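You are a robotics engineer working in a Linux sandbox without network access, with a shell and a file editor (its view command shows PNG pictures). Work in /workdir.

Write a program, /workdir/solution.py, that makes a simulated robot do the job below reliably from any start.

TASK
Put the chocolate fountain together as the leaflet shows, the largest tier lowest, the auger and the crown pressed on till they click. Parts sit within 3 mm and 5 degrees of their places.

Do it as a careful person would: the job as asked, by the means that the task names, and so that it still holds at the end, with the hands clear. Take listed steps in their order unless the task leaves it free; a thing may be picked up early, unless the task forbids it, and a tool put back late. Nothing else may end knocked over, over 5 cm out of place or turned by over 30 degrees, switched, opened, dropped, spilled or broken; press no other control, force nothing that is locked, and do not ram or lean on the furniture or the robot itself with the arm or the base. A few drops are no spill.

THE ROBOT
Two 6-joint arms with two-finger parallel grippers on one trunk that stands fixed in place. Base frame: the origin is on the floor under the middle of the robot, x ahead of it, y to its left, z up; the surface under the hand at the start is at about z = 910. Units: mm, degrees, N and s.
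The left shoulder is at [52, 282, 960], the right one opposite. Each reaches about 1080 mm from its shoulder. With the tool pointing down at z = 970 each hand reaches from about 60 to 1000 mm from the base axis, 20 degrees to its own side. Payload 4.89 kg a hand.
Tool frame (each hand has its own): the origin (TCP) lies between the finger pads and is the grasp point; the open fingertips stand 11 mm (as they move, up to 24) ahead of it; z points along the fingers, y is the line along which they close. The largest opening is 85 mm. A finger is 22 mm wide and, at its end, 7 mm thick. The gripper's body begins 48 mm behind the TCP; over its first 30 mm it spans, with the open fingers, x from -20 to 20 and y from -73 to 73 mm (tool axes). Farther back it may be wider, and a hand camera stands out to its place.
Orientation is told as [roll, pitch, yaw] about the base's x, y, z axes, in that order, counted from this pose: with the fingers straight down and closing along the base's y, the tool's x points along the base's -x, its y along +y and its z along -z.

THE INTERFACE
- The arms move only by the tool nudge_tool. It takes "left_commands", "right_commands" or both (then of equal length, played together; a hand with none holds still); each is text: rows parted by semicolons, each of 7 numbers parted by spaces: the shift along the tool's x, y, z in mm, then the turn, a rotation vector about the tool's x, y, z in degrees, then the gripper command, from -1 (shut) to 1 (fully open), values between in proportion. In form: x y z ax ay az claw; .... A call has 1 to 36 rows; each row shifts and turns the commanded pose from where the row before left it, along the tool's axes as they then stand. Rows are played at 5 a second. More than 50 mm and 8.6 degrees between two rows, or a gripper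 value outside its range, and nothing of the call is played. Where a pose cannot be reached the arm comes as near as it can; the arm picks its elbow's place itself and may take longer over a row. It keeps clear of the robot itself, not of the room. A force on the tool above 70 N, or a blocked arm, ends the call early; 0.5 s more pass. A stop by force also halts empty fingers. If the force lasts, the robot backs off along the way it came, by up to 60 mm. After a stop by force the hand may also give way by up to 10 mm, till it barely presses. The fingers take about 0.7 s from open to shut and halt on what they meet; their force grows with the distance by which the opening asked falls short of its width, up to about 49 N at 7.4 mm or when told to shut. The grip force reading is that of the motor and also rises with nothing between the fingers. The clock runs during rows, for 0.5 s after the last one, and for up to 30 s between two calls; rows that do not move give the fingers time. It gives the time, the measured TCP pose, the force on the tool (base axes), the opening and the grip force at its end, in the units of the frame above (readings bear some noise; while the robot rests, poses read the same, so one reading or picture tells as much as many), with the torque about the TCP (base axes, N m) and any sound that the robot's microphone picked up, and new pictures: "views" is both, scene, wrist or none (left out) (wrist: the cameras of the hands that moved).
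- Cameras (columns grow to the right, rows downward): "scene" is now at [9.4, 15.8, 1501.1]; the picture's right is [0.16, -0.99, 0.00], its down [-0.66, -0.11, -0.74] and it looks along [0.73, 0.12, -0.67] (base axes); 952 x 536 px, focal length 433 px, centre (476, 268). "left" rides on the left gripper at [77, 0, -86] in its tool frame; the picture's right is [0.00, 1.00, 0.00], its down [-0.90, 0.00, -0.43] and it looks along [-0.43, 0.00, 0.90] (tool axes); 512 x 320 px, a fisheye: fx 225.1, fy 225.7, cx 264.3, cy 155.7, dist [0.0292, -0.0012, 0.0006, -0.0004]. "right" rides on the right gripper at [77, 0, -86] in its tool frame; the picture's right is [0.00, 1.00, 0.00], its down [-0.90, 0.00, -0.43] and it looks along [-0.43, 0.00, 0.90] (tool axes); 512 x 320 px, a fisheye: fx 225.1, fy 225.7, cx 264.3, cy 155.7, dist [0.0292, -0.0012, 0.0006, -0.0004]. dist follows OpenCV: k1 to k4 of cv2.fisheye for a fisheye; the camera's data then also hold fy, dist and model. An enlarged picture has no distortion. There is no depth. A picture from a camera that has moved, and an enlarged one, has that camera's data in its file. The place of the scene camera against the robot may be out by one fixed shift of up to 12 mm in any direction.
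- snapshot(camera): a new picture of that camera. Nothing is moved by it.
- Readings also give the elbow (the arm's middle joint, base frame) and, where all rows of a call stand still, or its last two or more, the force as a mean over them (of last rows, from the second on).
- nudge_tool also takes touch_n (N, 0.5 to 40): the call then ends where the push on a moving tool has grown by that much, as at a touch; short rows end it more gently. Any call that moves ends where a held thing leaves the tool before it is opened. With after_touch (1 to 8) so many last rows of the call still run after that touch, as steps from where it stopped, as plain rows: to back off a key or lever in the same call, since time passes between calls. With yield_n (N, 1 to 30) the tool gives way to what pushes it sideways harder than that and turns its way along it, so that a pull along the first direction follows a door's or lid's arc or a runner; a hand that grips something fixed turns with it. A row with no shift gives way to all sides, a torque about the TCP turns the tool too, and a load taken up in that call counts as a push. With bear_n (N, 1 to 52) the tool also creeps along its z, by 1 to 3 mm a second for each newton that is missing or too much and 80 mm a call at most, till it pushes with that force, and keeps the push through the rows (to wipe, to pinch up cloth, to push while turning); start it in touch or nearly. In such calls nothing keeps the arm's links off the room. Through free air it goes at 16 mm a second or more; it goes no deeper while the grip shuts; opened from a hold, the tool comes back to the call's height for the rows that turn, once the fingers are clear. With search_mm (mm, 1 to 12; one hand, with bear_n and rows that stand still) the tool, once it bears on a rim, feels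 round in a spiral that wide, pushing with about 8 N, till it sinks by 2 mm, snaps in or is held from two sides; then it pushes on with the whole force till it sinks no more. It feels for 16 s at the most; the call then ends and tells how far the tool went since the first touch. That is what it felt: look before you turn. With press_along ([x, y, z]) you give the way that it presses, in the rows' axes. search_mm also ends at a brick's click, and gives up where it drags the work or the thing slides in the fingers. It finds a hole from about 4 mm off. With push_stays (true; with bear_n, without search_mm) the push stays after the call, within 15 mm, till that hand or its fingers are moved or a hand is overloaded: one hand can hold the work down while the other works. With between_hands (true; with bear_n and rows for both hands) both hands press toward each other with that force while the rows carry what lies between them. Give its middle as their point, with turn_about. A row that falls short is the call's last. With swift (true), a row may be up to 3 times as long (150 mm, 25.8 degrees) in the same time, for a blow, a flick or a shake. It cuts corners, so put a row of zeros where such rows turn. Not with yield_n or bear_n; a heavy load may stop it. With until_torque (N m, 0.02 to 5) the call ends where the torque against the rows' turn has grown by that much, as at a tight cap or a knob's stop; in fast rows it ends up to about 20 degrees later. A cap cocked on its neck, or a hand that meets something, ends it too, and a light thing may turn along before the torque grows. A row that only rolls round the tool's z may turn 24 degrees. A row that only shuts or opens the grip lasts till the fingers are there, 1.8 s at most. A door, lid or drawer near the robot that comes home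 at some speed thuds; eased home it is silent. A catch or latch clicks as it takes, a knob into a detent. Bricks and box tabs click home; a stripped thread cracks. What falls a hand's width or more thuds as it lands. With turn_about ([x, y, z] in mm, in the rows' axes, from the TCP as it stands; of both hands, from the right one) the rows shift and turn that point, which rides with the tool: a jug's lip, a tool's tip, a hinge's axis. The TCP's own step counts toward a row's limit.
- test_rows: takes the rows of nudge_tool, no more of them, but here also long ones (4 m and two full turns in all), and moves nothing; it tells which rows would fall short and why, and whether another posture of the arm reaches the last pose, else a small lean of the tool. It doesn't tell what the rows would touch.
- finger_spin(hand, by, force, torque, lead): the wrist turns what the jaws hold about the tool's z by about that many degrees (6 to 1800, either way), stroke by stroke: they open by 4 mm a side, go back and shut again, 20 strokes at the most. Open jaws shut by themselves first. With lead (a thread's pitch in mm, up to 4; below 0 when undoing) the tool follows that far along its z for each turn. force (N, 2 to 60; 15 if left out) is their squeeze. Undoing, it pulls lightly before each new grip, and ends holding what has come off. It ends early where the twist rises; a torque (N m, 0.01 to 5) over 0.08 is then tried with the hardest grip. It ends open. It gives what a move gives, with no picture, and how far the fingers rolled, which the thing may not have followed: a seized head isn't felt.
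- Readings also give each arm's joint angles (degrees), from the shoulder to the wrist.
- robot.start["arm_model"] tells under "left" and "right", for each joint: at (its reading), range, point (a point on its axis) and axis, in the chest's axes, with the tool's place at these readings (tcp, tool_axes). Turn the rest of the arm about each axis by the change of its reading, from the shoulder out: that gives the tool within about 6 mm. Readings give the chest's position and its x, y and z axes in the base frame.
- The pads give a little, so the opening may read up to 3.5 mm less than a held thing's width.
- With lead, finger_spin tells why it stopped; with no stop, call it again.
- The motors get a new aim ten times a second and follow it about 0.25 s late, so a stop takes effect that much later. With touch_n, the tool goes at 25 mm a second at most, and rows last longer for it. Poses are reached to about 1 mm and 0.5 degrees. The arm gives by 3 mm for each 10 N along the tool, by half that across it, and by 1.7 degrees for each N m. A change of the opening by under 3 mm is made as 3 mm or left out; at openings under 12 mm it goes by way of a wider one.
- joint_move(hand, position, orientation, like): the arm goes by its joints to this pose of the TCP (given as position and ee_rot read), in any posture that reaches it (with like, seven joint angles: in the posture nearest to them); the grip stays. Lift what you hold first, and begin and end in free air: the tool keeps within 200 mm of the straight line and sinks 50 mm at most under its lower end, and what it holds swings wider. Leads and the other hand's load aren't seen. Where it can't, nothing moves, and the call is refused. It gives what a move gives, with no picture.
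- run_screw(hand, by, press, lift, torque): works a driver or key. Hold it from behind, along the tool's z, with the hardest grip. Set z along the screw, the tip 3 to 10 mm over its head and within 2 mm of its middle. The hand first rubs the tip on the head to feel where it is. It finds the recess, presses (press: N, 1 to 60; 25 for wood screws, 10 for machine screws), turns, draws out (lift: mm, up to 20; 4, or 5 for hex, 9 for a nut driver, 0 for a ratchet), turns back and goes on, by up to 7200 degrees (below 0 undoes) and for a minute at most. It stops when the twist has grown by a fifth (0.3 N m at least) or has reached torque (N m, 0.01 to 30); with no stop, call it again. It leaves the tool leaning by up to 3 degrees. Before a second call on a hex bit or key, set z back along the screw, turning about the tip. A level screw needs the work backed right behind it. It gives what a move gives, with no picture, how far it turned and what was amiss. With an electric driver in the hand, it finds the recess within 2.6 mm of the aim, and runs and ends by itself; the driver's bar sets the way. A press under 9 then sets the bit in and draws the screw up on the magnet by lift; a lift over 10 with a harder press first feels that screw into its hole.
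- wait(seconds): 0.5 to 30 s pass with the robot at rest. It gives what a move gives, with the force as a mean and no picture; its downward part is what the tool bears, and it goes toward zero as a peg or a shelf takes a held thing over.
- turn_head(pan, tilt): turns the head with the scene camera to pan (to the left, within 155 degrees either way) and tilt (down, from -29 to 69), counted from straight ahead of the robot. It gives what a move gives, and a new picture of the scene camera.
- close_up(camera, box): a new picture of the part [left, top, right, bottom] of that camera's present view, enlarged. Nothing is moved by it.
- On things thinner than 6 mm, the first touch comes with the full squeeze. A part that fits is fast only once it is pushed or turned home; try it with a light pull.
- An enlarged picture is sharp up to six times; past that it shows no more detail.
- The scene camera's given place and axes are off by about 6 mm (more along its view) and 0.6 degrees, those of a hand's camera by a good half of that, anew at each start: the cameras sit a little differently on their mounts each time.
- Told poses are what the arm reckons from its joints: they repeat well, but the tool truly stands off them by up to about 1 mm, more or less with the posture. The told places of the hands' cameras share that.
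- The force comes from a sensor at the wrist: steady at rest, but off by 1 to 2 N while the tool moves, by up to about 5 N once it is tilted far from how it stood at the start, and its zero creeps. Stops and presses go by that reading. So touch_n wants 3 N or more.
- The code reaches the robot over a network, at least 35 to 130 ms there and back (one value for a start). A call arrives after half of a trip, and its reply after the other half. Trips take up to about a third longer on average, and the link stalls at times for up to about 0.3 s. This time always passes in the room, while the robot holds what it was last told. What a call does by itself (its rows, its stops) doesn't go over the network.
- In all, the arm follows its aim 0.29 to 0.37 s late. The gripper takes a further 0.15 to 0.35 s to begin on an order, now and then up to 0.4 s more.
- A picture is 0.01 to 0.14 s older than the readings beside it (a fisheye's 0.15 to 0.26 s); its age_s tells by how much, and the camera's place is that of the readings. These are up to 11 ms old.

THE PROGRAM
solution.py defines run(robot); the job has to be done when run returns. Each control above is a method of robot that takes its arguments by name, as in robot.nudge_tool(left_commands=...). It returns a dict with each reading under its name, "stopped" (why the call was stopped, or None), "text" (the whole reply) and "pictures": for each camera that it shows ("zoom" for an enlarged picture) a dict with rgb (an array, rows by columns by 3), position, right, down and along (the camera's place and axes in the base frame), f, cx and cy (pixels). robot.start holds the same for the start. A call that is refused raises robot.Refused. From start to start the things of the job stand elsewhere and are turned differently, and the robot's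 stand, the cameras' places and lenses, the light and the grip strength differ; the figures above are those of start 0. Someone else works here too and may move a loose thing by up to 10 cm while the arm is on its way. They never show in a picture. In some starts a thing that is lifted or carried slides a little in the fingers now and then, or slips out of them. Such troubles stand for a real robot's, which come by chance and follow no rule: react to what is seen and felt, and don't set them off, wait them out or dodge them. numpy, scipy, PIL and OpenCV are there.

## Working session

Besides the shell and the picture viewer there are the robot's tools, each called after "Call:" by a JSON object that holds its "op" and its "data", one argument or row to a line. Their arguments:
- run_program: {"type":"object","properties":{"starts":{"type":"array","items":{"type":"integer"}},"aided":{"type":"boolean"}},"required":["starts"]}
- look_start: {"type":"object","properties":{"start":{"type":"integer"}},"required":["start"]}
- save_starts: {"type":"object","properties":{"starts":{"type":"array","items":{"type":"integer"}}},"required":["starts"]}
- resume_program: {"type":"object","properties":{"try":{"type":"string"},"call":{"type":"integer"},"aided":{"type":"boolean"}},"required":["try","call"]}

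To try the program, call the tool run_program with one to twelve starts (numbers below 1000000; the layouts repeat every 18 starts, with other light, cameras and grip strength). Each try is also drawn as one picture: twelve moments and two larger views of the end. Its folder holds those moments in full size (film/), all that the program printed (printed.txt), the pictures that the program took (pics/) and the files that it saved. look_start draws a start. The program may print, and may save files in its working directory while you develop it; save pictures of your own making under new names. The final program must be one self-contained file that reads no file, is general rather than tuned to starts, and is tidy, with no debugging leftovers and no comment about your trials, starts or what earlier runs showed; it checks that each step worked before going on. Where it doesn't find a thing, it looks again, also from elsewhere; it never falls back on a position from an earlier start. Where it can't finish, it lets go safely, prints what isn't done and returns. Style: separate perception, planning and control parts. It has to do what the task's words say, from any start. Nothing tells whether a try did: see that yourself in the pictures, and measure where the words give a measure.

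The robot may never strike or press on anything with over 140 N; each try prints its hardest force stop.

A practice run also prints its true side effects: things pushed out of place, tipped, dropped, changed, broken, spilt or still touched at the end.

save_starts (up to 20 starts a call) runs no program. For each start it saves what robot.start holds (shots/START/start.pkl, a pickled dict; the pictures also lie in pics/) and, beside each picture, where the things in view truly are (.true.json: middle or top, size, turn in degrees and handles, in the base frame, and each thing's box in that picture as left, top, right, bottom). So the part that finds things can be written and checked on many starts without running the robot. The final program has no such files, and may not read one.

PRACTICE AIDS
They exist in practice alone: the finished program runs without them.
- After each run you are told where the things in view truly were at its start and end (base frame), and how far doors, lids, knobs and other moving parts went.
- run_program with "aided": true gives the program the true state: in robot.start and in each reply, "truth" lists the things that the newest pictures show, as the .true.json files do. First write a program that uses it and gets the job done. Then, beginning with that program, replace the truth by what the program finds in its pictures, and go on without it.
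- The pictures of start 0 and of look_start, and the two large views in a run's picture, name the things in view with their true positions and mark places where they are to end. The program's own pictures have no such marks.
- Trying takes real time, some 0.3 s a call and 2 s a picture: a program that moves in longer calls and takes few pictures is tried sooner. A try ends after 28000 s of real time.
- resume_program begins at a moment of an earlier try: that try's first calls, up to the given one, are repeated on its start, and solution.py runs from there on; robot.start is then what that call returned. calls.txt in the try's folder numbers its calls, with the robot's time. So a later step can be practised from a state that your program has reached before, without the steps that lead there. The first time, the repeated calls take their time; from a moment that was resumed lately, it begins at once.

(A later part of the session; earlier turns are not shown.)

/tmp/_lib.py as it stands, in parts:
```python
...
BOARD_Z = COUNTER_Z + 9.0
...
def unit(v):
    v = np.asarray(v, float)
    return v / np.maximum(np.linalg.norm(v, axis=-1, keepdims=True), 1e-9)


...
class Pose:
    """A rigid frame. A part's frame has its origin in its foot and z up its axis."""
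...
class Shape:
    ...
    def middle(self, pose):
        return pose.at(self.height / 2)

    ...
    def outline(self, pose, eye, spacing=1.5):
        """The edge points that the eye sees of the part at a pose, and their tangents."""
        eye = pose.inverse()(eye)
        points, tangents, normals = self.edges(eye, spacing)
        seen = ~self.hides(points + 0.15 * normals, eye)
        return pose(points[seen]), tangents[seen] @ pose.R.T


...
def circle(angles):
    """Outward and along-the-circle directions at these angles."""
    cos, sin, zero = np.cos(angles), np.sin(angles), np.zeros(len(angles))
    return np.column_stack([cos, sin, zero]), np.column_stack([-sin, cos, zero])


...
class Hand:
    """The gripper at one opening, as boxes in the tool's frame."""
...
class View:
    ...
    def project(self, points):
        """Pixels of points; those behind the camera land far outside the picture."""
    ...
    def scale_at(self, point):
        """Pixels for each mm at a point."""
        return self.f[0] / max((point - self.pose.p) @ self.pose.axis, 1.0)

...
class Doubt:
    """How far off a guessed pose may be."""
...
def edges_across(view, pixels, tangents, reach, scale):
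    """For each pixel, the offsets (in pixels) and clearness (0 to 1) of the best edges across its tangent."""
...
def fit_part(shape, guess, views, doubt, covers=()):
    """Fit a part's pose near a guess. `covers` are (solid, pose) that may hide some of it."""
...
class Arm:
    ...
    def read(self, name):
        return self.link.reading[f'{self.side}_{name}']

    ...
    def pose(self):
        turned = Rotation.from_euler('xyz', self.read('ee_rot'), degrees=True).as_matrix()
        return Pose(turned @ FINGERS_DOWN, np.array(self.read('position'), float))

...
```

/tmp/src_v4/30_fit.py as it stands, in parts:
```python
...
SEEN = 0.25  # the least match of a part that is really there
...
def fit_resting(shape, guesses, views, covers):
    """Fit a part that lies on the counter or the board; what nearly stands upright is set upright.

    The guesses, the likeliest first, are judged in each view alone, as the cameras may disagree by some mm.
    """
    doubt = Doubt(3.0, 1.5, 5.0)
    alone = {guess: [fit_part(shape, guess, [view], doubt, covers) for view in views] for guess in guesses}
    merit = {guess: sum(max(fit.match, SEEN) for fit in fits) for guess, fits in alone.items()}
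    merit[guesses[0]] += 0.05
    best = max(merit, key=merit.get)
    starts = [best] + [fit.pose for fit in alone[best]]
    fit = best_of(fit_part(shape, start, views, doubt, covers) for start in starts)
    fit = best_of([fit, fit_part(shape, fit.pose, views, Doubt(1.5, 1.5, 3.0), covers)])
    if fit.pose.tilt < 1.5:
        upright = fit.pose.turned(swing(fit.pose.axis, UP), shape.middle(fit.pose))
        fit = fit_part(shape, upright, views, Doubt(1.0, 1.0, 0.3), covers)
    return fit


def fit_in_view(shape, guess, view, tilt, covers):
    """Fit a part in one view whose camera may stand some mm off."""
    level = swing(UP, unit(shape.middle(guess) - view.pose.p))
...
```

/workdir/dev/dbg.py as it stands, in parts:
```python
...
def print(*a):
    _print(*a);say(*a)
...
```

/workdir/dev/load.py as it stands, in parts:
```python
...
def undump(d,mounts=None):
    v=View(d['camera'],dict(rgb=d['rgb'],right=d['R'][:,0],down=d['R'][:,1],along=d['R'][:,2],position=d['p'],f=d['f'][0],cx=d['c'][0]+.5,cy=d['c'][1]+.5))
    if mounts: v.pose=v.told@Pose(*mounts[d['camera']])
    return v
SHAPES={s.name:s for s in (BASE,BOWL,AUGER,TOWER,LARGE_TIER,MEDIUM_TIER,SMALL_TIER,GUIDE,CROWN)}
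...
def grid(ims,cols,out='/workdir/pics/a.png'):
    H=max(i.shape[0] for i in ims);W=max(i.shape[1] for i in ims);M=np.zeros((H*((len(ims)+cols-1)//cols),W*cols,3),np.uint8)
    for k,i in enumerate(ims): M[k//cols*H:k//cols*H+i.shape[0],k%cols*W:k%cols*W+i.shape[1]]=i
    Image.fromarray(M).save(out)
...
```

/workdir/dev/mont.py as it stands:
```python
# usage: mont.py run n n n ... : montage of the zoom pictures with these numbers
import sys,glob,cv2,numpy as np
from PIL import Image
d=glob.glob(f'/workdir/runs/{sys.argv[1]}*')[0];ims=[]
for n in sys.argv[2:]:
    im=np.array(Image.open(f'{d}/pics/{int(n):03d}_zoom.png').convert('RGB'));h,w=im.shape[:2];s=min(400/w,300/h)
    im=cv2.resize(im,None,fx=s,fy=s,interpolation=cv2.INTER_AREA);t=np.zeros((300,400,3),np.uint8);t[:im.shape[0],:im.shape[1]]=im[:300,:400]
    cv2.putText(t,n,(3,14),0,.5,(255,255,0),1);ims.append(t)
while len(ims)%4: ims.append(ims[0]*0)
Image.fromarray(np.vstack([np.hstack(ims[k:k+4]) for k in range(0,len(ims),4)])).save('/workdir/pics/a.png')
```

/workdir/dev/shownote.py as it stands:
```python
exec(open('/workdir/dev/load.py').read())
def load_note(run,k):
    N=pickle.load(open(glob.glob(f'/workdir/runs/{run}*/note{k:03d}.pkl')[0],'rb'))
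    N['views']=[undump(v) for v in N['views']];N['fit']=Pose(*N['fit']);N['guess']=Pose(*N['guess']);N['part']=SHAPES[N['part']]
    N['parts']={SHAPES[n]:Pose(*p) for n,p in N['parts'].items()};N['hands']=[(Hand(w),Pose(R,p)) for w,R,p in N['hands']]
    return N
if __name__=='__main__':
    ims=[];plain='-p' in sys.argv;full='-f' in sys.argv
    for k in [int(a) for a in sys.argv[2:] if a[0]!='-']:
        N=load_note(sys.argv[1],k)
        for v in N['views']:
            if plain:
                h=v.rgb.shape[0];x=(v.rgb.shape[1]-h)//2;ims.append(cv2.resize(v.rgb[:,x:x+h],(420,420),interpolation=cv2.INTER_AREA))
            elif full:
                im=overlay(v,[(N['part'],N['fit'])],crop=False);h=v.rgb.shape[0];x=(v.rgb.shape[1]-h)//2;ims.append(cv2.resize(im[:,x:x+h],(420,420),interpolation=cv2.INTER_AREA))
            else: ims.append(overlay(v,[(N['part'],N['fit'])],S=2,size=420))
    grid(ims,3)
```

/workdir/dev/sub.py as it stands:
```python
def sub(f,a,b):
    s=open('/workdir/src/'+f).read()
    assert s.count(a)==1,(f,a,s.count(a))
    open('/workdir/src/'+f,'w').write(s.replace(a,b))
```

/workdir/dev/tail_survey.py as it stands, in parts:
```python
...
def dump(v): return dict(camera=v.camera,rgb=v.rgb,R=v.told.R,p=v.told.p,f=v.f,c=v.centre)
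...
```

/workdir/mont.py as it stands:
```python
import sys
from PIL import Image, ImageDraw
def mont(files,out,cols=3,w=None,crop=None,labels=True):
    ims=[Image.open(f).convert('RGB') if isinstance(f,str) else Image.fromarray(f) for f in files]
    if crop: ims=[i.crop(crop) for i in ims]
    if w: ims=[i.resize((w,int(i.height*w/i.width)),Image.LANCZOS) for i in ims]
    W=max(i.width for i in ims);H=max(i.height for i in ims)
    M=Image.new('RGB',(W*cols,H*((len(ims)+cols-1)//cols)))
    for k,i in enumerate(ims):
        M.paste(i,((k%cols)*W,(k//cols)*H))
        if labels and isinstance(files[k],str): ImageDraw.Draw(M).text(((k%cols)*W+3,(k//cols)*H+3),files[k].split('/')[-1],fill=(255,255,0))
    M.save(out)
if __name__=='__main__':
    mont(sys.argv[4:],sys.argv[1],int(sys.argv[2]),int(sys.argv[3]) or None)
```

Call:
{"op": "run_program", "data": {
  "starts": [3009,2089,2091,2096,2101,2109]
}}

```text
start 3009: the program ran to its end; ended at 320 s after 135 calls; force stops 0; side effects: none; picture: runs/039_start3009/film.png
truly, at the start (base frame, mm): fountain motor base middle [503.0, -277.0, 960.0], turned 2.0 degrees; fountain bowl middle [508.0, -99.0, 941.0], turned 176.0 degrees; fountain tower middle [742.0, 29.0, 949.0], turned 87.0 degrees; large tier middle [454.0, 94.0, 934.0], turned -15.0 degrees; medium tier middle [474.0, 239.0, 934.0], turned -90.0 degrees; small tier middle [418.0, 401.0, 931.0], turned 135.0 degrees; auger guide middle [625.0, 130.0, 928.0], turned 101.0 degrees; auger middle [592.0, 182.0, 1006.0], turned -90.0 degrees; fountain crown middle [576.0, 391.0, 938.0], turned 12.0 degrees; fountain parts board middle [522.0, 121.0, 922.0], turned -90.0 degrees; cream jug middle [760.0, 242.0, 960.0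], turned 150.0 degrees; bean cup middle [727.0, 440.0, 948.0], turned -180.0 degrees; orange half middle [720.0, -254.0, 940.0], turned 90.0 degrees; kitchen scale tare button middle [714.0, -35.0, 929.0], slid to -0.0 (shut 0.0, open 2.0)
truly, at the end (base frame, mm): fountain motor base middle [503.0, -277.0, 960.0], turned 2.0 degrees; fountain bowl middle [504.0, -273.0, 1002.0], turned 152.0 degrees; fountain tower middle [504.0, -274.0, 1074.0], turned 165.0 degrees; large tier middle [454.0, 94.0, 934.0], turned -15.0 degrees; medium tier middle [474.0, 239.0, 934.0], turned -90.0 degrees; small tier middle [418.0, 401.0, 931.0], turned 135.0 degrees; auger guide middle [625.0, 130.0, 928.0], turned 101.0 degrees; auger middle [503.0, -273.0, 1085.0], turned -130.0 degrees; fountain crown middle [576.0, 391.0, 938.0], turned 12.0 degrees; leaflet middle [533.0, -617.0, 1043.0], turned -87.0 degrees
truly, parts that move: kitchen scale tare button slides from 0 (shut) to 2 (open) mm: -0 at the start, -0 to -0 on the way, -0 at the end; baking top drawer slides from 0 (shut) to 355 (open) mm: 0 at the start, 0 to 0 on the way, 0 at the end; mill crank turns from 0 (shut) to 360 (open) degrees: 0 at the start, 0 to 0 on the way, 0 at the end; mixing left drawer slides from 0 (shut) to 355 (open) mm: 0 at the start, 0 to 0 on the way, 0 at the end; press arm turns from -62 (shut) to 0 (open) degrees: -61.8 at the start, -61.8 to -61.8 on the way, -61.8 at the end
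The fountain is put together.

start 2089: the program ran to its end; ended at 318 s after 139 calls; force stops 0; side effects: none; picture: runs/039_start2089/film.png
truly, at the start (base frame, mm): fountain motor base middle [504.0, -374.0, 960.0], turned -93.0 degrees; fountain bowl middle [557.0, -176.0, 941.0], turned -63.0 degrees; fountain tower middle [758.0, -37.0, 949.0], turned -93.0 degrees; large tier middle [493.0, 16.0, 934.0], turned -91.0 degrees; medium tier middle [488.0, 156.0, 934.0], turned -91.0 degrees; small tier middle [484.0, 273.0, 934.0], turned -91.0 degrees; auger guide middle [608.0, 148.0, 928.0], turned 65.0 degrees; auger middle [605.0, 95.0, 1006.0], turned -91.0 degrees; fountain crown middle [583.0, 311.0, 938.0], turned 101.0 degrees; orange half middle [720.0, -354.0, 940.0], turned 90.0 degrees; fountain parts board middle [533.0, 37.0, 922.0], turned -91.0 degrees; kitchen scale tare button middle [714.0, -135.0, 929.0], slid to -0.0 (shut 0.0, open 2.0); cream jug middle [760.0, 142.0, 960.0], turned 150.0 degrees; orange half middle [732.0, -437.0, 940.0], turned 90.0 degrees; serving board middle [730.0, -437.0, 916.0], turned 90.0 degrees; dessert spoon middle [789.0, -222.0, 914.0], turned 178.0 degrees
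truly, at the end (base frame, mm): fountain motor base middle [504.0, -374.0, 960.0], turned -93.0 degrees; fountain bowl middle [508.0, -375.0, 1002.0], turned -71.0 degrees; fountain tower middle [509.0, -375.0, 1074.0], turned -165.0 degrees; large tier middle [493.0, 16.0, 934.0], turned -91.0 degrees; medium tier middle [488.0, 156.0, 934.0], turned -91.0 degrees; small tier middle [484.0, 273.0, 934.0], turned -91.0 degrees; auger guide middle [608.0, 148.0, 928.0], turned 65.0 degrees; auger middle [508.0, -375.0, 1085.0], turned -117.0 degrees; fountain crown middle [583.0, 311.0, 938.0], turned 101.0 degrees; leaflet middle [529.0, -682.0, 1043.0], turned -88.0 degrees
truly, parts that move: kitchen scale tare button slides from 0 (shut) to 2 (open) mm: -0 at the start, -0 to -0 on the way, -0 at the end; baking top drawer slides from 0 (shut) to 355 (open) mm: 0 at the start, 0 to 0 on the way, 0 at the end; mill crank turns from 0 (shut) to 360 (open) degrees: 0 at the start, 0 to 0 on the way, 0 at the end; press arm turns from -62 (shut) to 0 (open) degrees: -61.8 at the start, -61.8 to -61.8 on the way, -61.8 at the end; mixing left drawer slides from 0 (shut) to 355 (open) mm: 0 at the start, 0 to 0 on the way, 0 at the end
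The fountain is put together.

start 2091: the program ran to its end; ended at 332 s after 135 calls; force stops 0; side effects: none; picture: runs/039_start2091/film.png
truly, at the start (base frame, mm): fountain motor base middle [503.0, -278.0, 960.0], turned 2.0 degrees; fountain bowl middle [508.0, -99.0, 941.0], turned 176.0 degrees; fountain tower middle [742.0, 29.0, 949.0], turned 87.0 degrees; large tier middle [454.0, 94.0, 934.0], turned -15.0 degrees; medium tier middle [474.0, 239.0, 934.0], turned -90.0 degrees; small tier middle [418.0, 400.0, 931.0], turned 135.0 degrees; auger guide middle [625.0, 130.0, 928.0], turned 101.0 degrees; auger middle [592.0, 181.0, 1006.0], turned -90.0 degrees; fountain crown middle [576.0, 390.0, 938.0], turned 12.0 degrees; fountain parts board middle [523.0, 121.0, 922.0], turned -90.0 degrees
truly, at the end (base frame, mm): fountain motor base middle [503.0, -278.0, 960.0], turned 2.0 degrees; fountain bowl middle [503.0, -273.0, 1002.0], turned 163.0 degrees; fountain tower middle [503.0, -272.0, 1074.0], turned 165.0 degrees; large tier middle [454.0, 94.0, 934.0], turned -15.0 degrees; medium tier middle [474.0, 239.0, 934.0], turned -90.0 degrees; small tier middle [418.0, 400.0, 931.0], turned 135.0 degrees; auger guide middle [625.0, 130.0, 928.0], turned 101.0 degrees; auger middle [503.0, -273.0, 1085.0], turned -130.0 degrees; fountain crown middle [576.0, 390.0, 938.0], turned 12.0 degrees; leaflet middle [533.0, -617.0, 1043.0], turned -87.0 degrees
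truly, parts that move: baking top drawer slides from 0 (shut) to 355 (open) mm: 0 at the start, 0 to 0 on the way, 0 at the end; mill crank turns from 0 (shut) to 360 (open) degrees: 0 at the start, 0 to 0 on the way, 0 at the end; kitchen scale tare button slides from 0 (shut) to 2 (open) mm: -0 at the start, -0 to -0 on the way, -0 at the end; mixing left drawer slides from 0 (shut) to 355 (open) mm: 0 at the start, 0 to 0 on the way, 0 at the end; press arm turns from -62 (shut) to 0 (open) degrees: -61.8 at the start, -61.8 to -61.8 on the way, -61.8 at the end
The fountain is put together.

start 2096: the program ran to its end; ended at 405 s after 183 calls; force stops 0; side effects: none; picture: runs/039_start2096/film.png
truly, at the start (base frame, mm): fountain motor base middle [524.0, -434.0, 960.0], turned -5.0 degrees; fountain bowl middle [568.0, -232.0, 941.0], turned -92.0 degrees; fountain tower middle [796.0, -116.0, 949.0], turned 93.0 degrees; large tier middle [534.0, -58.0, 934.0], turned -92.0 degrees; medium tier middle [502.0, 77.0, 934.0], turned 85.0 degrees; small tier middle [536.0, 219.0, 934.0], turned -119.0 degrees; auger guide middle [616.0, 102.0, 928.0], turned 16.0 degrees; auger middle [647.0, 20.0, 1006.0], turned -92.0 degrees; fountain crown middle [672.0, 217.0, 938.0], turned 179.0 degrees; fountain parts board middle [575.0, -37.0, 922.0], turned -92.0 degrees; orange half middle [770.0, -404.0, 940.0], turned 90.0 degrees
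truly, at the end (base frame, mm): fountain motor base middle [524.0, -434.0, 960.0], turned -5.0 degrees; fountain bowl middle [524.0, -430.0, 1002.0], turned -86.0 degrees; fountain tower middle [524.0, -430.0, 1074.0], turned 104.0 degrees; large tier middle [535.0, -58.0, 934.0], turned -92.0 degrees; medium tier middle [502.0, 77.0, 934.0], turned 85.0 degrees; small tier middle [536.0, 219.0, 934.0], turned -119.0 degrees; auger guide middle [616.0, 102.0, 928.0], turned 16.0 degrees; auger middle [524.0, -430.0, 1085.0], turned -126.0 degrees; fountain crown middle [672.0, 217.0, 938.0], turned 179.0 degrees
truly, parts that move: mill crank turns from 0 (shut) to 360 (open) degrees: 0 at the start, 0 to 0 on the way, 0 at the end; kitchen scale tare button slides from 0 (shut) to 2 (open) mm: -0 at the start, -0 to -0 on the way, -0 at the end; mixing left drawer slides from 0 (shut) to 355 (open) mm: 0 at the start, 0 to 0 on the way, 0 at the end; baking top drawer slides from 0 (shut) to 355 (open) mm: 0 at the start, 0 to 0 on the way, 0 at the end; reamer turns from 0 (shut) to 360 (open) degrees: 0 at the start, 0 to 0 on the way, 0 at the end
tower, attempt 1: the tower slipped from the fingers
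The fountain is put together.

start 2101: the program ran to its end; ended at 305 s after 128 calls; force stops 0; side effects: none; picture: runs/039_start2101/film.png
truly, at the start (base frame, mm): fountain motor base middle [662.0, -342.0, 960.0], turned -85.0 degrees; fountain bowl middle [573.0, -131.0, 941.0], turned -172.0 degrees; fountain tower middle [859.0, -25.0, 950.0], turned 88.0 degrees; large tier middle [586.0, 39.0, 934.0], turned -92.0 degrees; medium tier middle [581.0, 215.0, 934.0], turned -90.0 degrees; small tier middle [565.0, 337.0, 934.0], turned 10.0 degrees; auger guide middle [678.0, 157.0, 928.0], turned 86.0 degrees; auger middle [699.0, 116.0, 1006.0], turned -92.0 degrees; fountain crown middle [724.0, 339.0, 938.0], turned 90.0 degrees; fountain parts board middle [626.0, 59.0, 922.0], turned -92.0 degrees; orange half middle [820.0, -354.0, 940.0], turned 90.0 degrees
truly, at the end (base frame, mm): fountain motor base middle [662.0, -342.0, 960.0], turned -85.0 degrees; fountain bowl middle [666.0, -342.0, 1002.0], turned 179.0 degrees; fountain tower middle [666.0, -342.0, 1074.0], turned 15.0 degrees; large tier middle [586.0, 39.0, 934.0], turned -92.0 degrees; medium tier middle [581.0, 215.0, 934.0], turned -90.0 degrees; small tier middle [565.0, 337.0, 934.0], turned 10.0 degrees; auger guide middle [678.0, 157.0, 928.0], turned 86.0 degrees; auger middle [666.0, -342.0, 1085.0], turned -122.0 degrees; fountain crown middle [724.0, 339.0, 938.0], turned 90.0 degrees; leaflet middle [634.0, -673.0, 1043.0], turned -92.0 degrees
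truly, parts that move: kitchen scale tare button slides from 0 (shut) to 2 (open) mm: -0 at the start, -0 to -0 on the way, -0 at the end; mixing left drawer slides from 0 (shut) to 355 (open) mm: 0 at the start, 0 to 0 on the way, 0 at the end; baking top drawer slides from 0 (shut) to 355 (open) mm: 0 at the start, 0 to 0 on the way, 0 at the end
The fountain is put together.

start 2109: the program ran to its end; ended at 328 s after 130 calls; force stops 0; side effects: none; picture: runs/039_start2109/film.png
truly, at the start (base frame, mm): fountain motor base middle [503.0, -278.0, 960.0], turned 2.0 degrees; fountain bowl middle [508.0, -99.0, 941.0], turned 176.0 degrees; fountain tower middle [740.0, 28.0, 949.0], turned 87.0 degrees; large tier middle [454.0, 94.0, 934.0], turned -15.0 degrees; medium tier middle [474.0, 239.0, 934.0], turned -90.0 degrees; small tier middle [418.0, 400.0, 931.0], turned 135.0 degrees; auger guide middle [625.0, 130.0, 928.0], turned 101.0 degrees; auger middle [592.0, 181.0, 1006.0], turned -90.0 degrees; fountain crown middle [576.0, 390.0, 938.0], turned 12.0 degrees; fountain parts board middle [523.0, 121.0, 922.0], turned -90.0 degrees
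truly, at the end (base frame, mm): fountain motor base middle [503.0, -278.0, 960.0], turned 2.0 degrees; fountain bowl middle [503.0, -274.0, 1002.0], turned 163.0 degrees; fountain tower middle [504.0, -273.0, 1074.0], turned 165.0 degrees; large tier middle [454.0, 94.0, 934.0], turned -15.0 degrees; medium tier middle [474.0, 239.0, 934.0], turned -90.0 degrees; small tier middle [418.0, 400.0, 931.0], turned 135.0 degrees; auger guide middle [625.0, 130.0, 928.0], turned 101.0 degrees; auger middle [503.0, -273.0, 1085.0], turned -137.0 degrees; fountain crown middle [576.0, 390.0, 938.0], turned 12.0 degrees; leaflet middle [533.0, -617.0, 1043.0], turned -87.0 degrees
truly, parts that move: baking top drawer slides from 0 (shut) to 355 (open) mm: 0 at the start, 0 to 0 on the way, 0 at the end; mill crank turns from 0 (shut) to 360 (open) degrees: 0 at the start, 0 to 0 on the way, 0 at the end; kitchen scale tare button slides from 0 (shut) to 2 (open) mm: -0 at the start, -0 to -0 on the way, -0 at the end; mixing left drawer slides from 0 (shut) to 355 (open) mm: 0 at the start, 0 to 0 on the way, 0 at the end; press arm turns from -62 (shut) to 0 (open) degrees: -61.8 at the start, -61.8 to -61.8 on the way, -61.8 at the end
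The fountain is put together.
```

```bash
cd /workdir; for d in runs/039_*; do echo "## $d"; grep "confirm tower" $d/log.txt | cut -c1-140; done; python3 dev/mont.py 037_start3009 198 199 211 212 214 215 235 236 246 247 267 268
```

```text
## runs/039_start2089
[91] #10 confirm tower [666.71 -32.66 950.26] d [-0.88  0.25  0.46] tilt 90.05 m 0.39 [0.34 0.4 ]
[95] #11 confirm tower [666.68 -32.82 950.23] d [-0.03 -0.16 -0.03] tilt 89.93 m 0.37 [0.34 0.37]
[110] #12 confirm tower [ 482.72 -202.74  940.58] d [-0.3   1.38 -0.55] tilt 89.87 m 0.31 [0.34 0.2 ]
## runs/039_start2091
[87] #10 confirm tower [651.84  32.19 950.28] d [-0.22 -1.1   0.9 ] tilt 90.08 m 0.30 [0.38 0.16]
[91] #11 confirm tower [653.33  33.36 948.19] d [ 1.49  1.16 -2.09] tilt 89.71 m 0.36 [0.31 0.36]
[107] #12 confirm tower [561.76 -91.8  940.61] d [ 1.44 -1.3   1.17] tilt 90.88 m 0.33 [0.33 0.  ]
## runs/039_start2096
[97] #13 confirm tower [ 707.14 -119.58  948.51] d [ 0.77 -0.12 -0.49] tilt 89.99 m 0.30 [0.17 0.4 ]
[101] #14 confirm tower [ 707.06 -119.83  948.38] d [-0.08 -0.25 -0.13] tilt 89.92 m 0.32 [0.25 0.37]
[116] #15 confirm tower [ 525.87 -280.32  940.42] d [ 1.47 -1.27  1.07] tilt 90.52 m 0.27 [0.29 0.2 ]
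[137] #16 confirm tower [ 564.98 -245.27  934.16] d [-3.14  1.42  2.81] tilt 89.50 m 0.34 [0.08 0.58]
[140] #17 confirm tower [ 558.44 -242.46  940.43] d [-6.54  2.81  6.27] tilt 90.02 m 0.40 [0.22 0.56]
[143] #18 confirm tower [ 557.69 -242.24  941.25] d [-0.75  0.22  0.82] tilt 90.02 m 0.40 [0.25 0.52]
[158] #19 confirm tower [ 522.94 -278.67  938.97] d [-0.95 -0.22 -1.84] tilt 89.75 m 0.26 [0.28 0.18]
## runs/039_start2101
[84] #9 confirm tower [769.57 -27.   948.33] d [ 0.05  0.03 -0.35] tilt 88.96 m 0.51 [0.52 0.46]
[87] #10 confirm tower [769.57 -26.95 948.31] d [-0.    0.05 -0.01] tilt 88.90 m 0.49 [0.48 0.45]
[102] #11 confirm tower [ 658.38 -149.98  939.89] d [ 1.34 -0.89 -0.52] tilt 90.00 m 0.44 [0.43 0.41]
## runs/039_start2109
[83] #9 confirm tower [649.54  32.82 951.9 ] d [-1.82  0.17  1.28] tilt 90.15 m 0.37 [0.35 0.37]
[87] #10 confirm tower [650.89  32.66 950.8 ] d [ 1.35 -0.16 -1.11] tilt 89.68 m 0.41 [0.44 0.36]
[103] #11 confirm tower [562.41 -87.86 941.14] d [-0.36  0.91 -1.06] tilt 90.43 m 0.31 [0.31 0.  ]
## runs/039_start3009
[89] #11 confirm tower [651.82  34.95 947.73] d [ 0.41  0.32 -0.72] tilt 90.25 m 0.32 [0.36 0.25]
[93] #12 confirm tower [654.14  34.03 947.66] d [ 2.32 -0.92 -0.07] tilt 89.85 m 0.22 [0.28 0.16]
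[108] #13 confirm tower [562.09 -91.05 936.2 ] d [ 1.4  -1.3  -2.96] tilt 90.01 m 0.46 [0.46 0.  ]
```

View /workdir/pics/a.png

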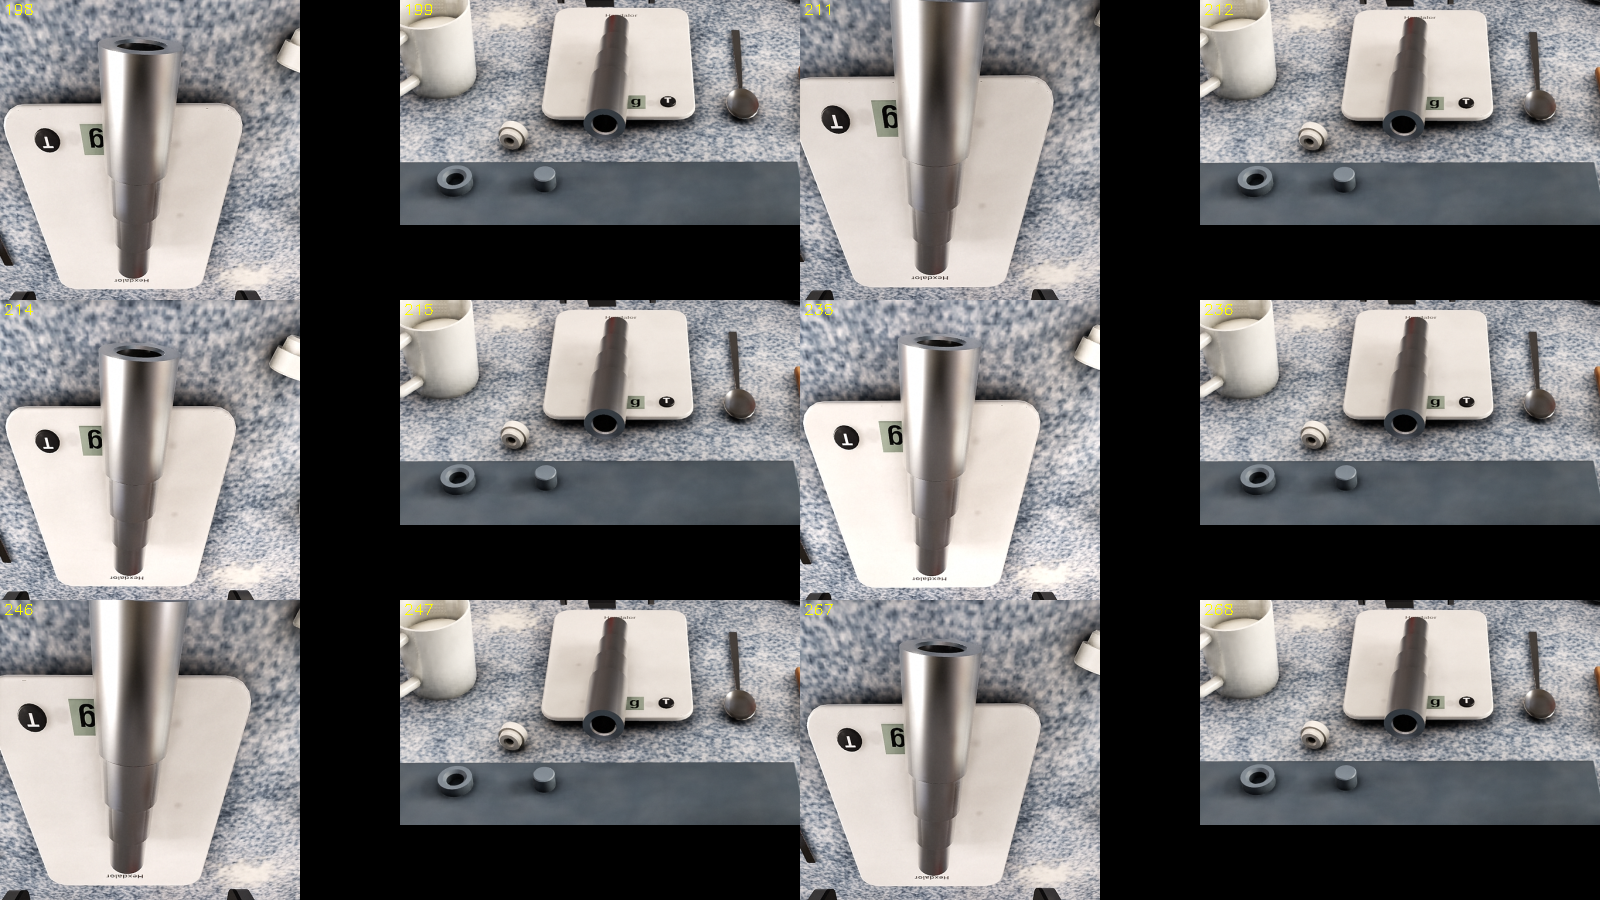

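```bash
cd /workdir && cat > dev/h7.py <<'EOF'
exec(open('/workdir/dev/shownote.py').read().split("if __name__")[0])
rows=[]
for f in sorted(glob.glob('runs/03[3-9]*/note*.pkl')+glob.glob('runs/028*/note*.pkl')):
    N=pickle.load(open(f,'rb'))
    if N['tag']!='confirm' or not N['views']: continue
    part=SHAPES[N['part']];fit=Pose(*N['fit'])
    if fit.tilt<1.5 and abs(fit.p[2]-BOARD_Z)<13: continue
    views=[undump(v) for v in N['views']]
    covers=[(Hand(w),Pose(R,p)) for w,R,p in N['hands']]+[(SHAPES[n],Pose(*p)) for n,p in N['parts'].items() if n!=N['part']]
    j=fit_part(part,fit,views,Doubt(.3,.3,.3),covers)
    al=[fit_part(part,fit,[v],Doubt(2.,2.,2.),covers) for v in views]
    rows.append((N['part'],f[5:],j.match,[a.match for a in al],[np.linalg.norm(part.middle(a.pose)-part.middle(fit)) for a in al],part.middle(fit),fit.tilt))
pickle.dump(rows,open('/tmp/h7.pkl','wb'))
print(len(rows))
EOF
timeout 560 python3 dev/h7.py; python3 - <<'EOF'
import pickle,numpy as np,cv2
R=pickle.load(open('/tmp/h7.pkl','rb'))
im=np.full((700,1400,3),255,np.uint8)
col={'tower':(0,0,255),'auger':(0,160,0),'guide':(255,0,0),'crown':(200,0,200)}
for k,(xs,lab) in enumerate(((lambda r:r[3][0],'hand alone'),(lambda r:np.mean(r[3]),'mean alone'))):
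    for g in np.arange(0,.8,.1):
        cv2.line(im,(k*700+int(g*900)+30,0),(k*700+int(g*900)+30,670),(220,220,220));cv2.line(im,(k*700+30,670-int(g*900)),(k*700+700,670-int(g*900)),(220,220,220))
        cv2.putText(im,f'{g:.1f}',(k*700+int(g*900)+20,690),0,.4,(0,0,0));cv2.putText(im,f'{g:.1f}',(k*700,675-int(g*900)),0,.4,(0,0,0))
    cv2.putText(im,'x joint, y '+lab,(k*700+60,20),0,.6,(0,0,0))
    for r in R: cv2.circle(im,(k*700+30+int(r[2]*900),670-int(xs(r)*900)),3,col.get(r[0],(0,0,0)),-1)
cv2.imwrite('/workdir/pics/a.png',im)
EOF
```

```text
408
```

View /workdir/pics/a.png

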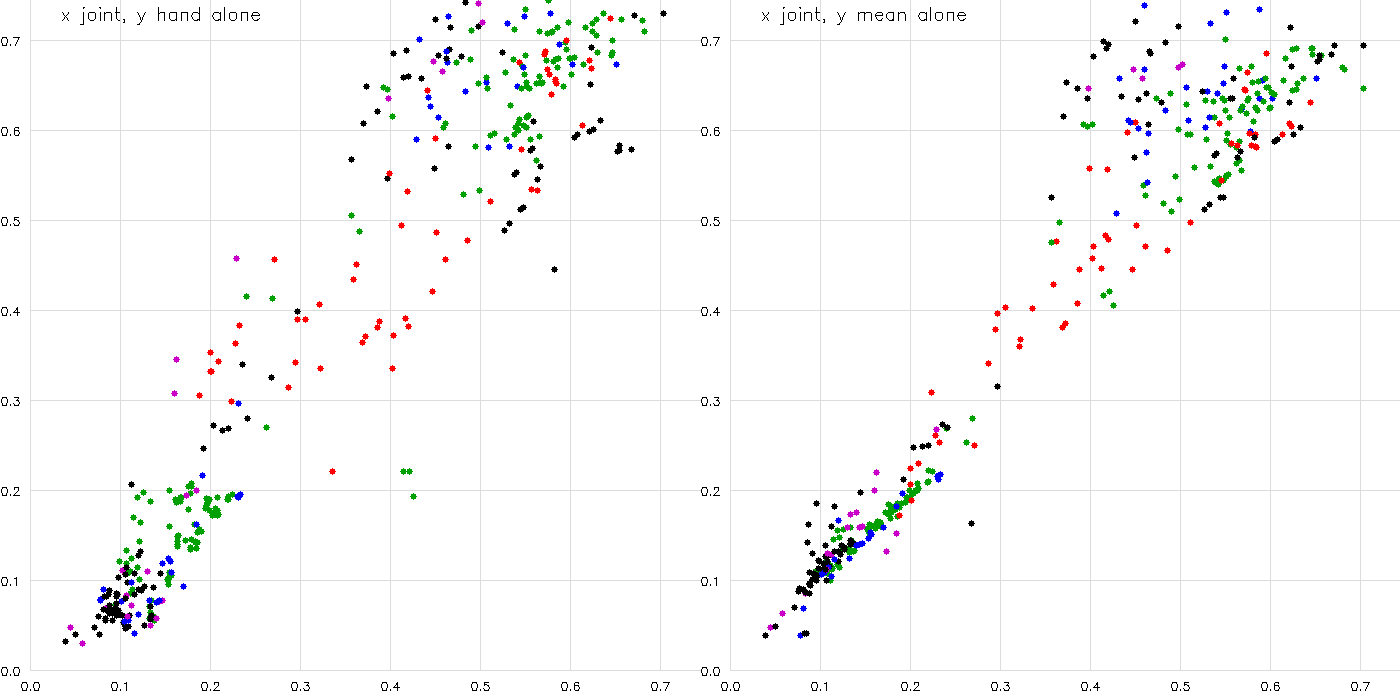

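```bash
cd /workdir && python3 - <<'EOF'
import pickle,numpy as np
np.set_printoptions(precision=2,suppress=True)
for r in sorted(pickle.load(open('/tmp/h7.pkl','rb')),key=lambda r:r[0]):
    if r[2]<0.33 and max(r[3])>0.26: print(r[0],r[1][:-4].replace('_start',' ').replace('/note',' '),'%.2f'%r[2],np.array(r[3]),np.array(r[4]).round(1),r[5].round(),round(r[6]))
EOF
```

```text
auger 033 2019 007 0.26 [0.27 0.24] [1.5 0.2] [629.  57. 922.] 90
auger 034 2036 005 0.24 [0.42 0.12] [0.1 1.1] [ 758.  221. 1008.] 2
auger 036 2054 007 0.27 [0.41 0.15] [1.1 0.5] [ 762.  221. 1005.] 3
crown 038 2084 045 0.14 [0.06 0.29] [1.  1.2] [727. 501. 931.] 47
crown 038 2084 046 0.16 [0.31 0.09] [0.2 2.3] [706. -23. 941.] 102
crown 038 2084 049 0.23 [0.46 0.08] [0.5 1.9] [ 552. -379.  954.] 63
crown 038 2084 053 0.16 [0.35 0.09] [3.9 2.5] [706. -23. 941.] 102
crown 038 2084 054 0.13 [0.05 0.3 ] [1.2 0.3] [720. 497. 936.] 47
guide 038 2087 056 0.12 [0.06 0.27] [1.5 0.1] [ 704. -294. 1143.] 89
guide 038 2087 065 0.23 [0.3  0.13] [0.4 0.3] [ 718. -262. 1128.] 92
medium tier 038 2074 037 0.22 [0.27 0.23] [1.  0.8] [ 517. -174.  950.] 2
medium tier 038 2074 043 0.21 [0.27 0.23] [1.7 0.2] [ 517. -174.  950.] 5
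medium tier 038 2074 044 0.27 [0.33 0.  ] [0. 0.] [ 519. -176.  949.] 4
medium tier 038 2074 045 0.20 [0.27 0.22] [2.7 0.9] [ 517. -174.  950.] 5
medium tier 038 2074 049 0.24 [0.28 0.26] [0.6 0.9] [ 514. -173.  955.] 0
medium tier 038 2087 030 0.14 [0.11 0.29] [0.1 2.7] [834.  -6. 951.] 30
small tier 038 2086 034 0.10 [0.07 0.3 ] [2.1 2.5] [851. 385. 929.] 2
small tier 038 2086 035 0.12 [0.09 0.28] [1.  0.3] [827. 378. 948.] 5
small tier 038 2086 040 0.24 [0.34 0.21] [2.5 0.9] [ 478. -271.  949.] 6
small tier 038 2086 048 0.30 [0.4  0.23] [0.7 0.5] [ 475. -269.  954.] 1
tower 028 325 012 0.23 [0.36 0.16] [2.  0.6] [ 530. -126.  941.] 91
tower 033 2024 015 0.29 [0.31 0.37] [0.7 1.1] [ 796. -115.  949.] 90
tower 033 2024 016 0.31 [0.39 0.42] [0.6 1.5] [ 796. -115.  950.] 90
tower 033 2024 017 0.20 [0.33 0.08] [2.9 0.2] [ 569. -200.  941.] 90
tower 039 2089 012 0.23 [0.38 0.12] [1.3 0.1] [ 528. -125.  941.] 90
tower 039 2091 010 0.30 [0.39 0.4 ] [0.3 1.3] [742.  28. 950.] 90
tower 039 2091 012 0.20 [0.33 0.05] [0.  1.6] [484. -47. 939.] 91
tower 039 2096 013 0.30 [0.34 0.42] [0.8 1.2] [ 797. -115.  949.] 90
tower 039 2096 014 0.32 [0.34 0.4 ] [0.8 0.9] [ 797. -115.  949.] 90
tower 039 2096 015 0.21 [0.34 0.12] [3.6 0.7] [ 571. -202.  940.] 91
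tower 039 2096 019 0.20 [0.35 0.1 ] [2.8 0.5] [ 568. -201.  939.] 90
tower 039 2109 011 0.19 [0.31 0.04] [0.  1.7] [484. -43. 940.] 90
tower 039 3009 011 0.32 [0.41 0.31] [0.9 2.1] [742.  30. 947.] 90
tower 039 3009 012 0.22 [0.3  0.32] [0.2 2.6] [744.  29. 948.] 90
tower 039 3009 013 0.27 [0.46 0.04] [0.  1.1] [484. -46. 936.] 90
```

```bash
cd /workdir && cat > dev/h8.py <<'EOF'
exec(open('/workdir/dev/shownote.py').read().split("if __name__")[0])
ims=[]
for run,k in (('039_start3009',12),('039_start2096',13),('039_start2096',19)):
    N=load_note(run,k);v=N['views'][0];part=N['part']
    f=fit_part(part,N['fit'],[v],Doubt(2,2,2),N['hands']);print(f.match,v.scale_at(part.middle(f.pose)))
    P,T=part.outline(f.pose,v.pose.p,2.5);px=v.project(P);ah=unit(v.project(P+.05*T)-px);sc=v.scale_at(part.middle(f.pose))
    off,cl=edges_across(v,px,ah,6,sc);a=(cl*np.exp(-.5*(off/max(.7,.22*sc))**2)).max(1)
    im=cv2.resize(v.rgb,None,fx=1.2,fy=1.2)
    for u,q in zip(px,a): cv2.circle(im,tuple(((u+.5)*1.2).astype(int)),1,(int(255*(1-q)),int(255*q),0),-1)
    ims.append(im[:,80:540])
grid(ims,3)
EOF
python3 dev/h8.py
```

```text
0.2994286411939734 3.4554881570638387
0.34325581428843227 2.2251450520421714
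0.3538174008795767 2.420995442591895
```

View /workdir/pics/a.png

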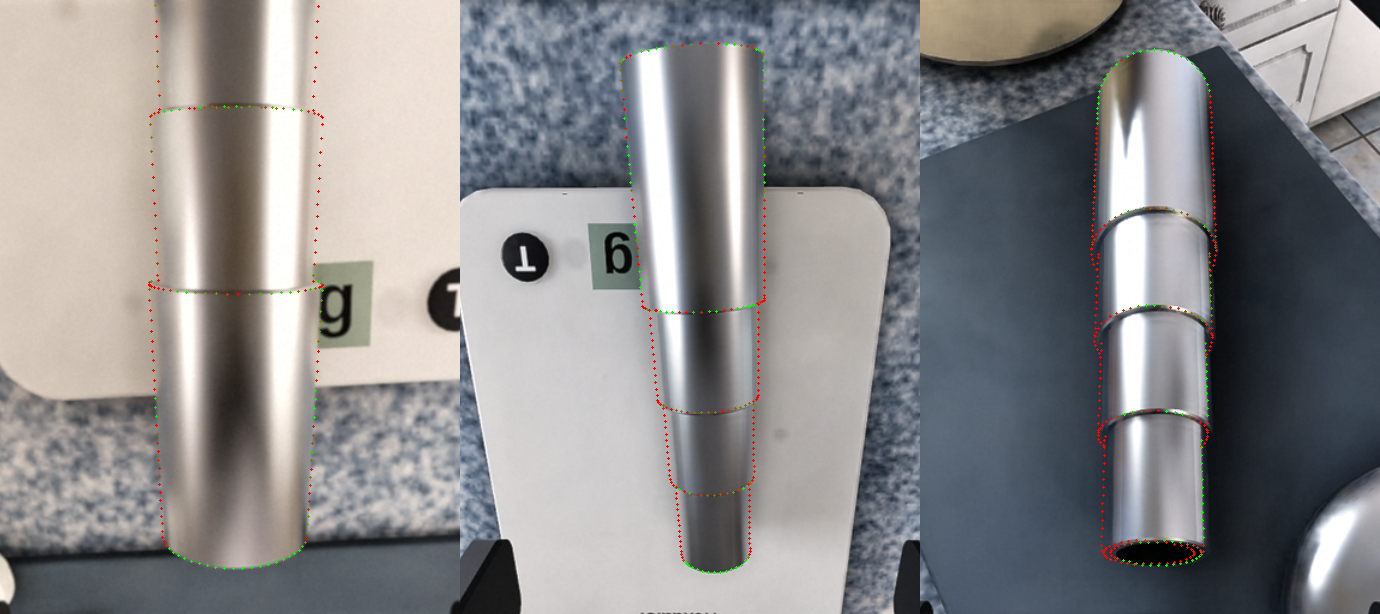

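```bash
cd /workdir && cat > /tmp/e6.py <<'EOF'
exec(open('/workdir/dev/sub.py').read())
sub('30_fit.py','''        fit = fit_part(shape, upright, views, Doubt(1.0, 1.0, 0.3), covers)
    return fit
''','''        fit = fit_part(shape, upright, views, Doubt(1.0, 1.0, 0.3), covers)
    matches = [fit_part(shape, fit.pose, [view], Doubt(2.0, 2.0, 2.0), covers).match for view in views]
    if len(matches) > 1 and min(matches) > SEEN:
        fit = replace(fit, match=max(fit.match, min(matches) + 0.05))
    return fit
''')
sub('30_fit.py','''    The guesses, the likeliest first, are judged in each view alone, as the cameras may disagree by some mm.
''','''    The guesses, the likeliest first, and the result are judged in each view alone, as the cameras
    may disagree by some mm.
''')
EOF
python3 /tmp/e6.py; dev/build.sh dev/dbg.py; cp -r src /tmp/src_v5
```

```text
(no output)
```

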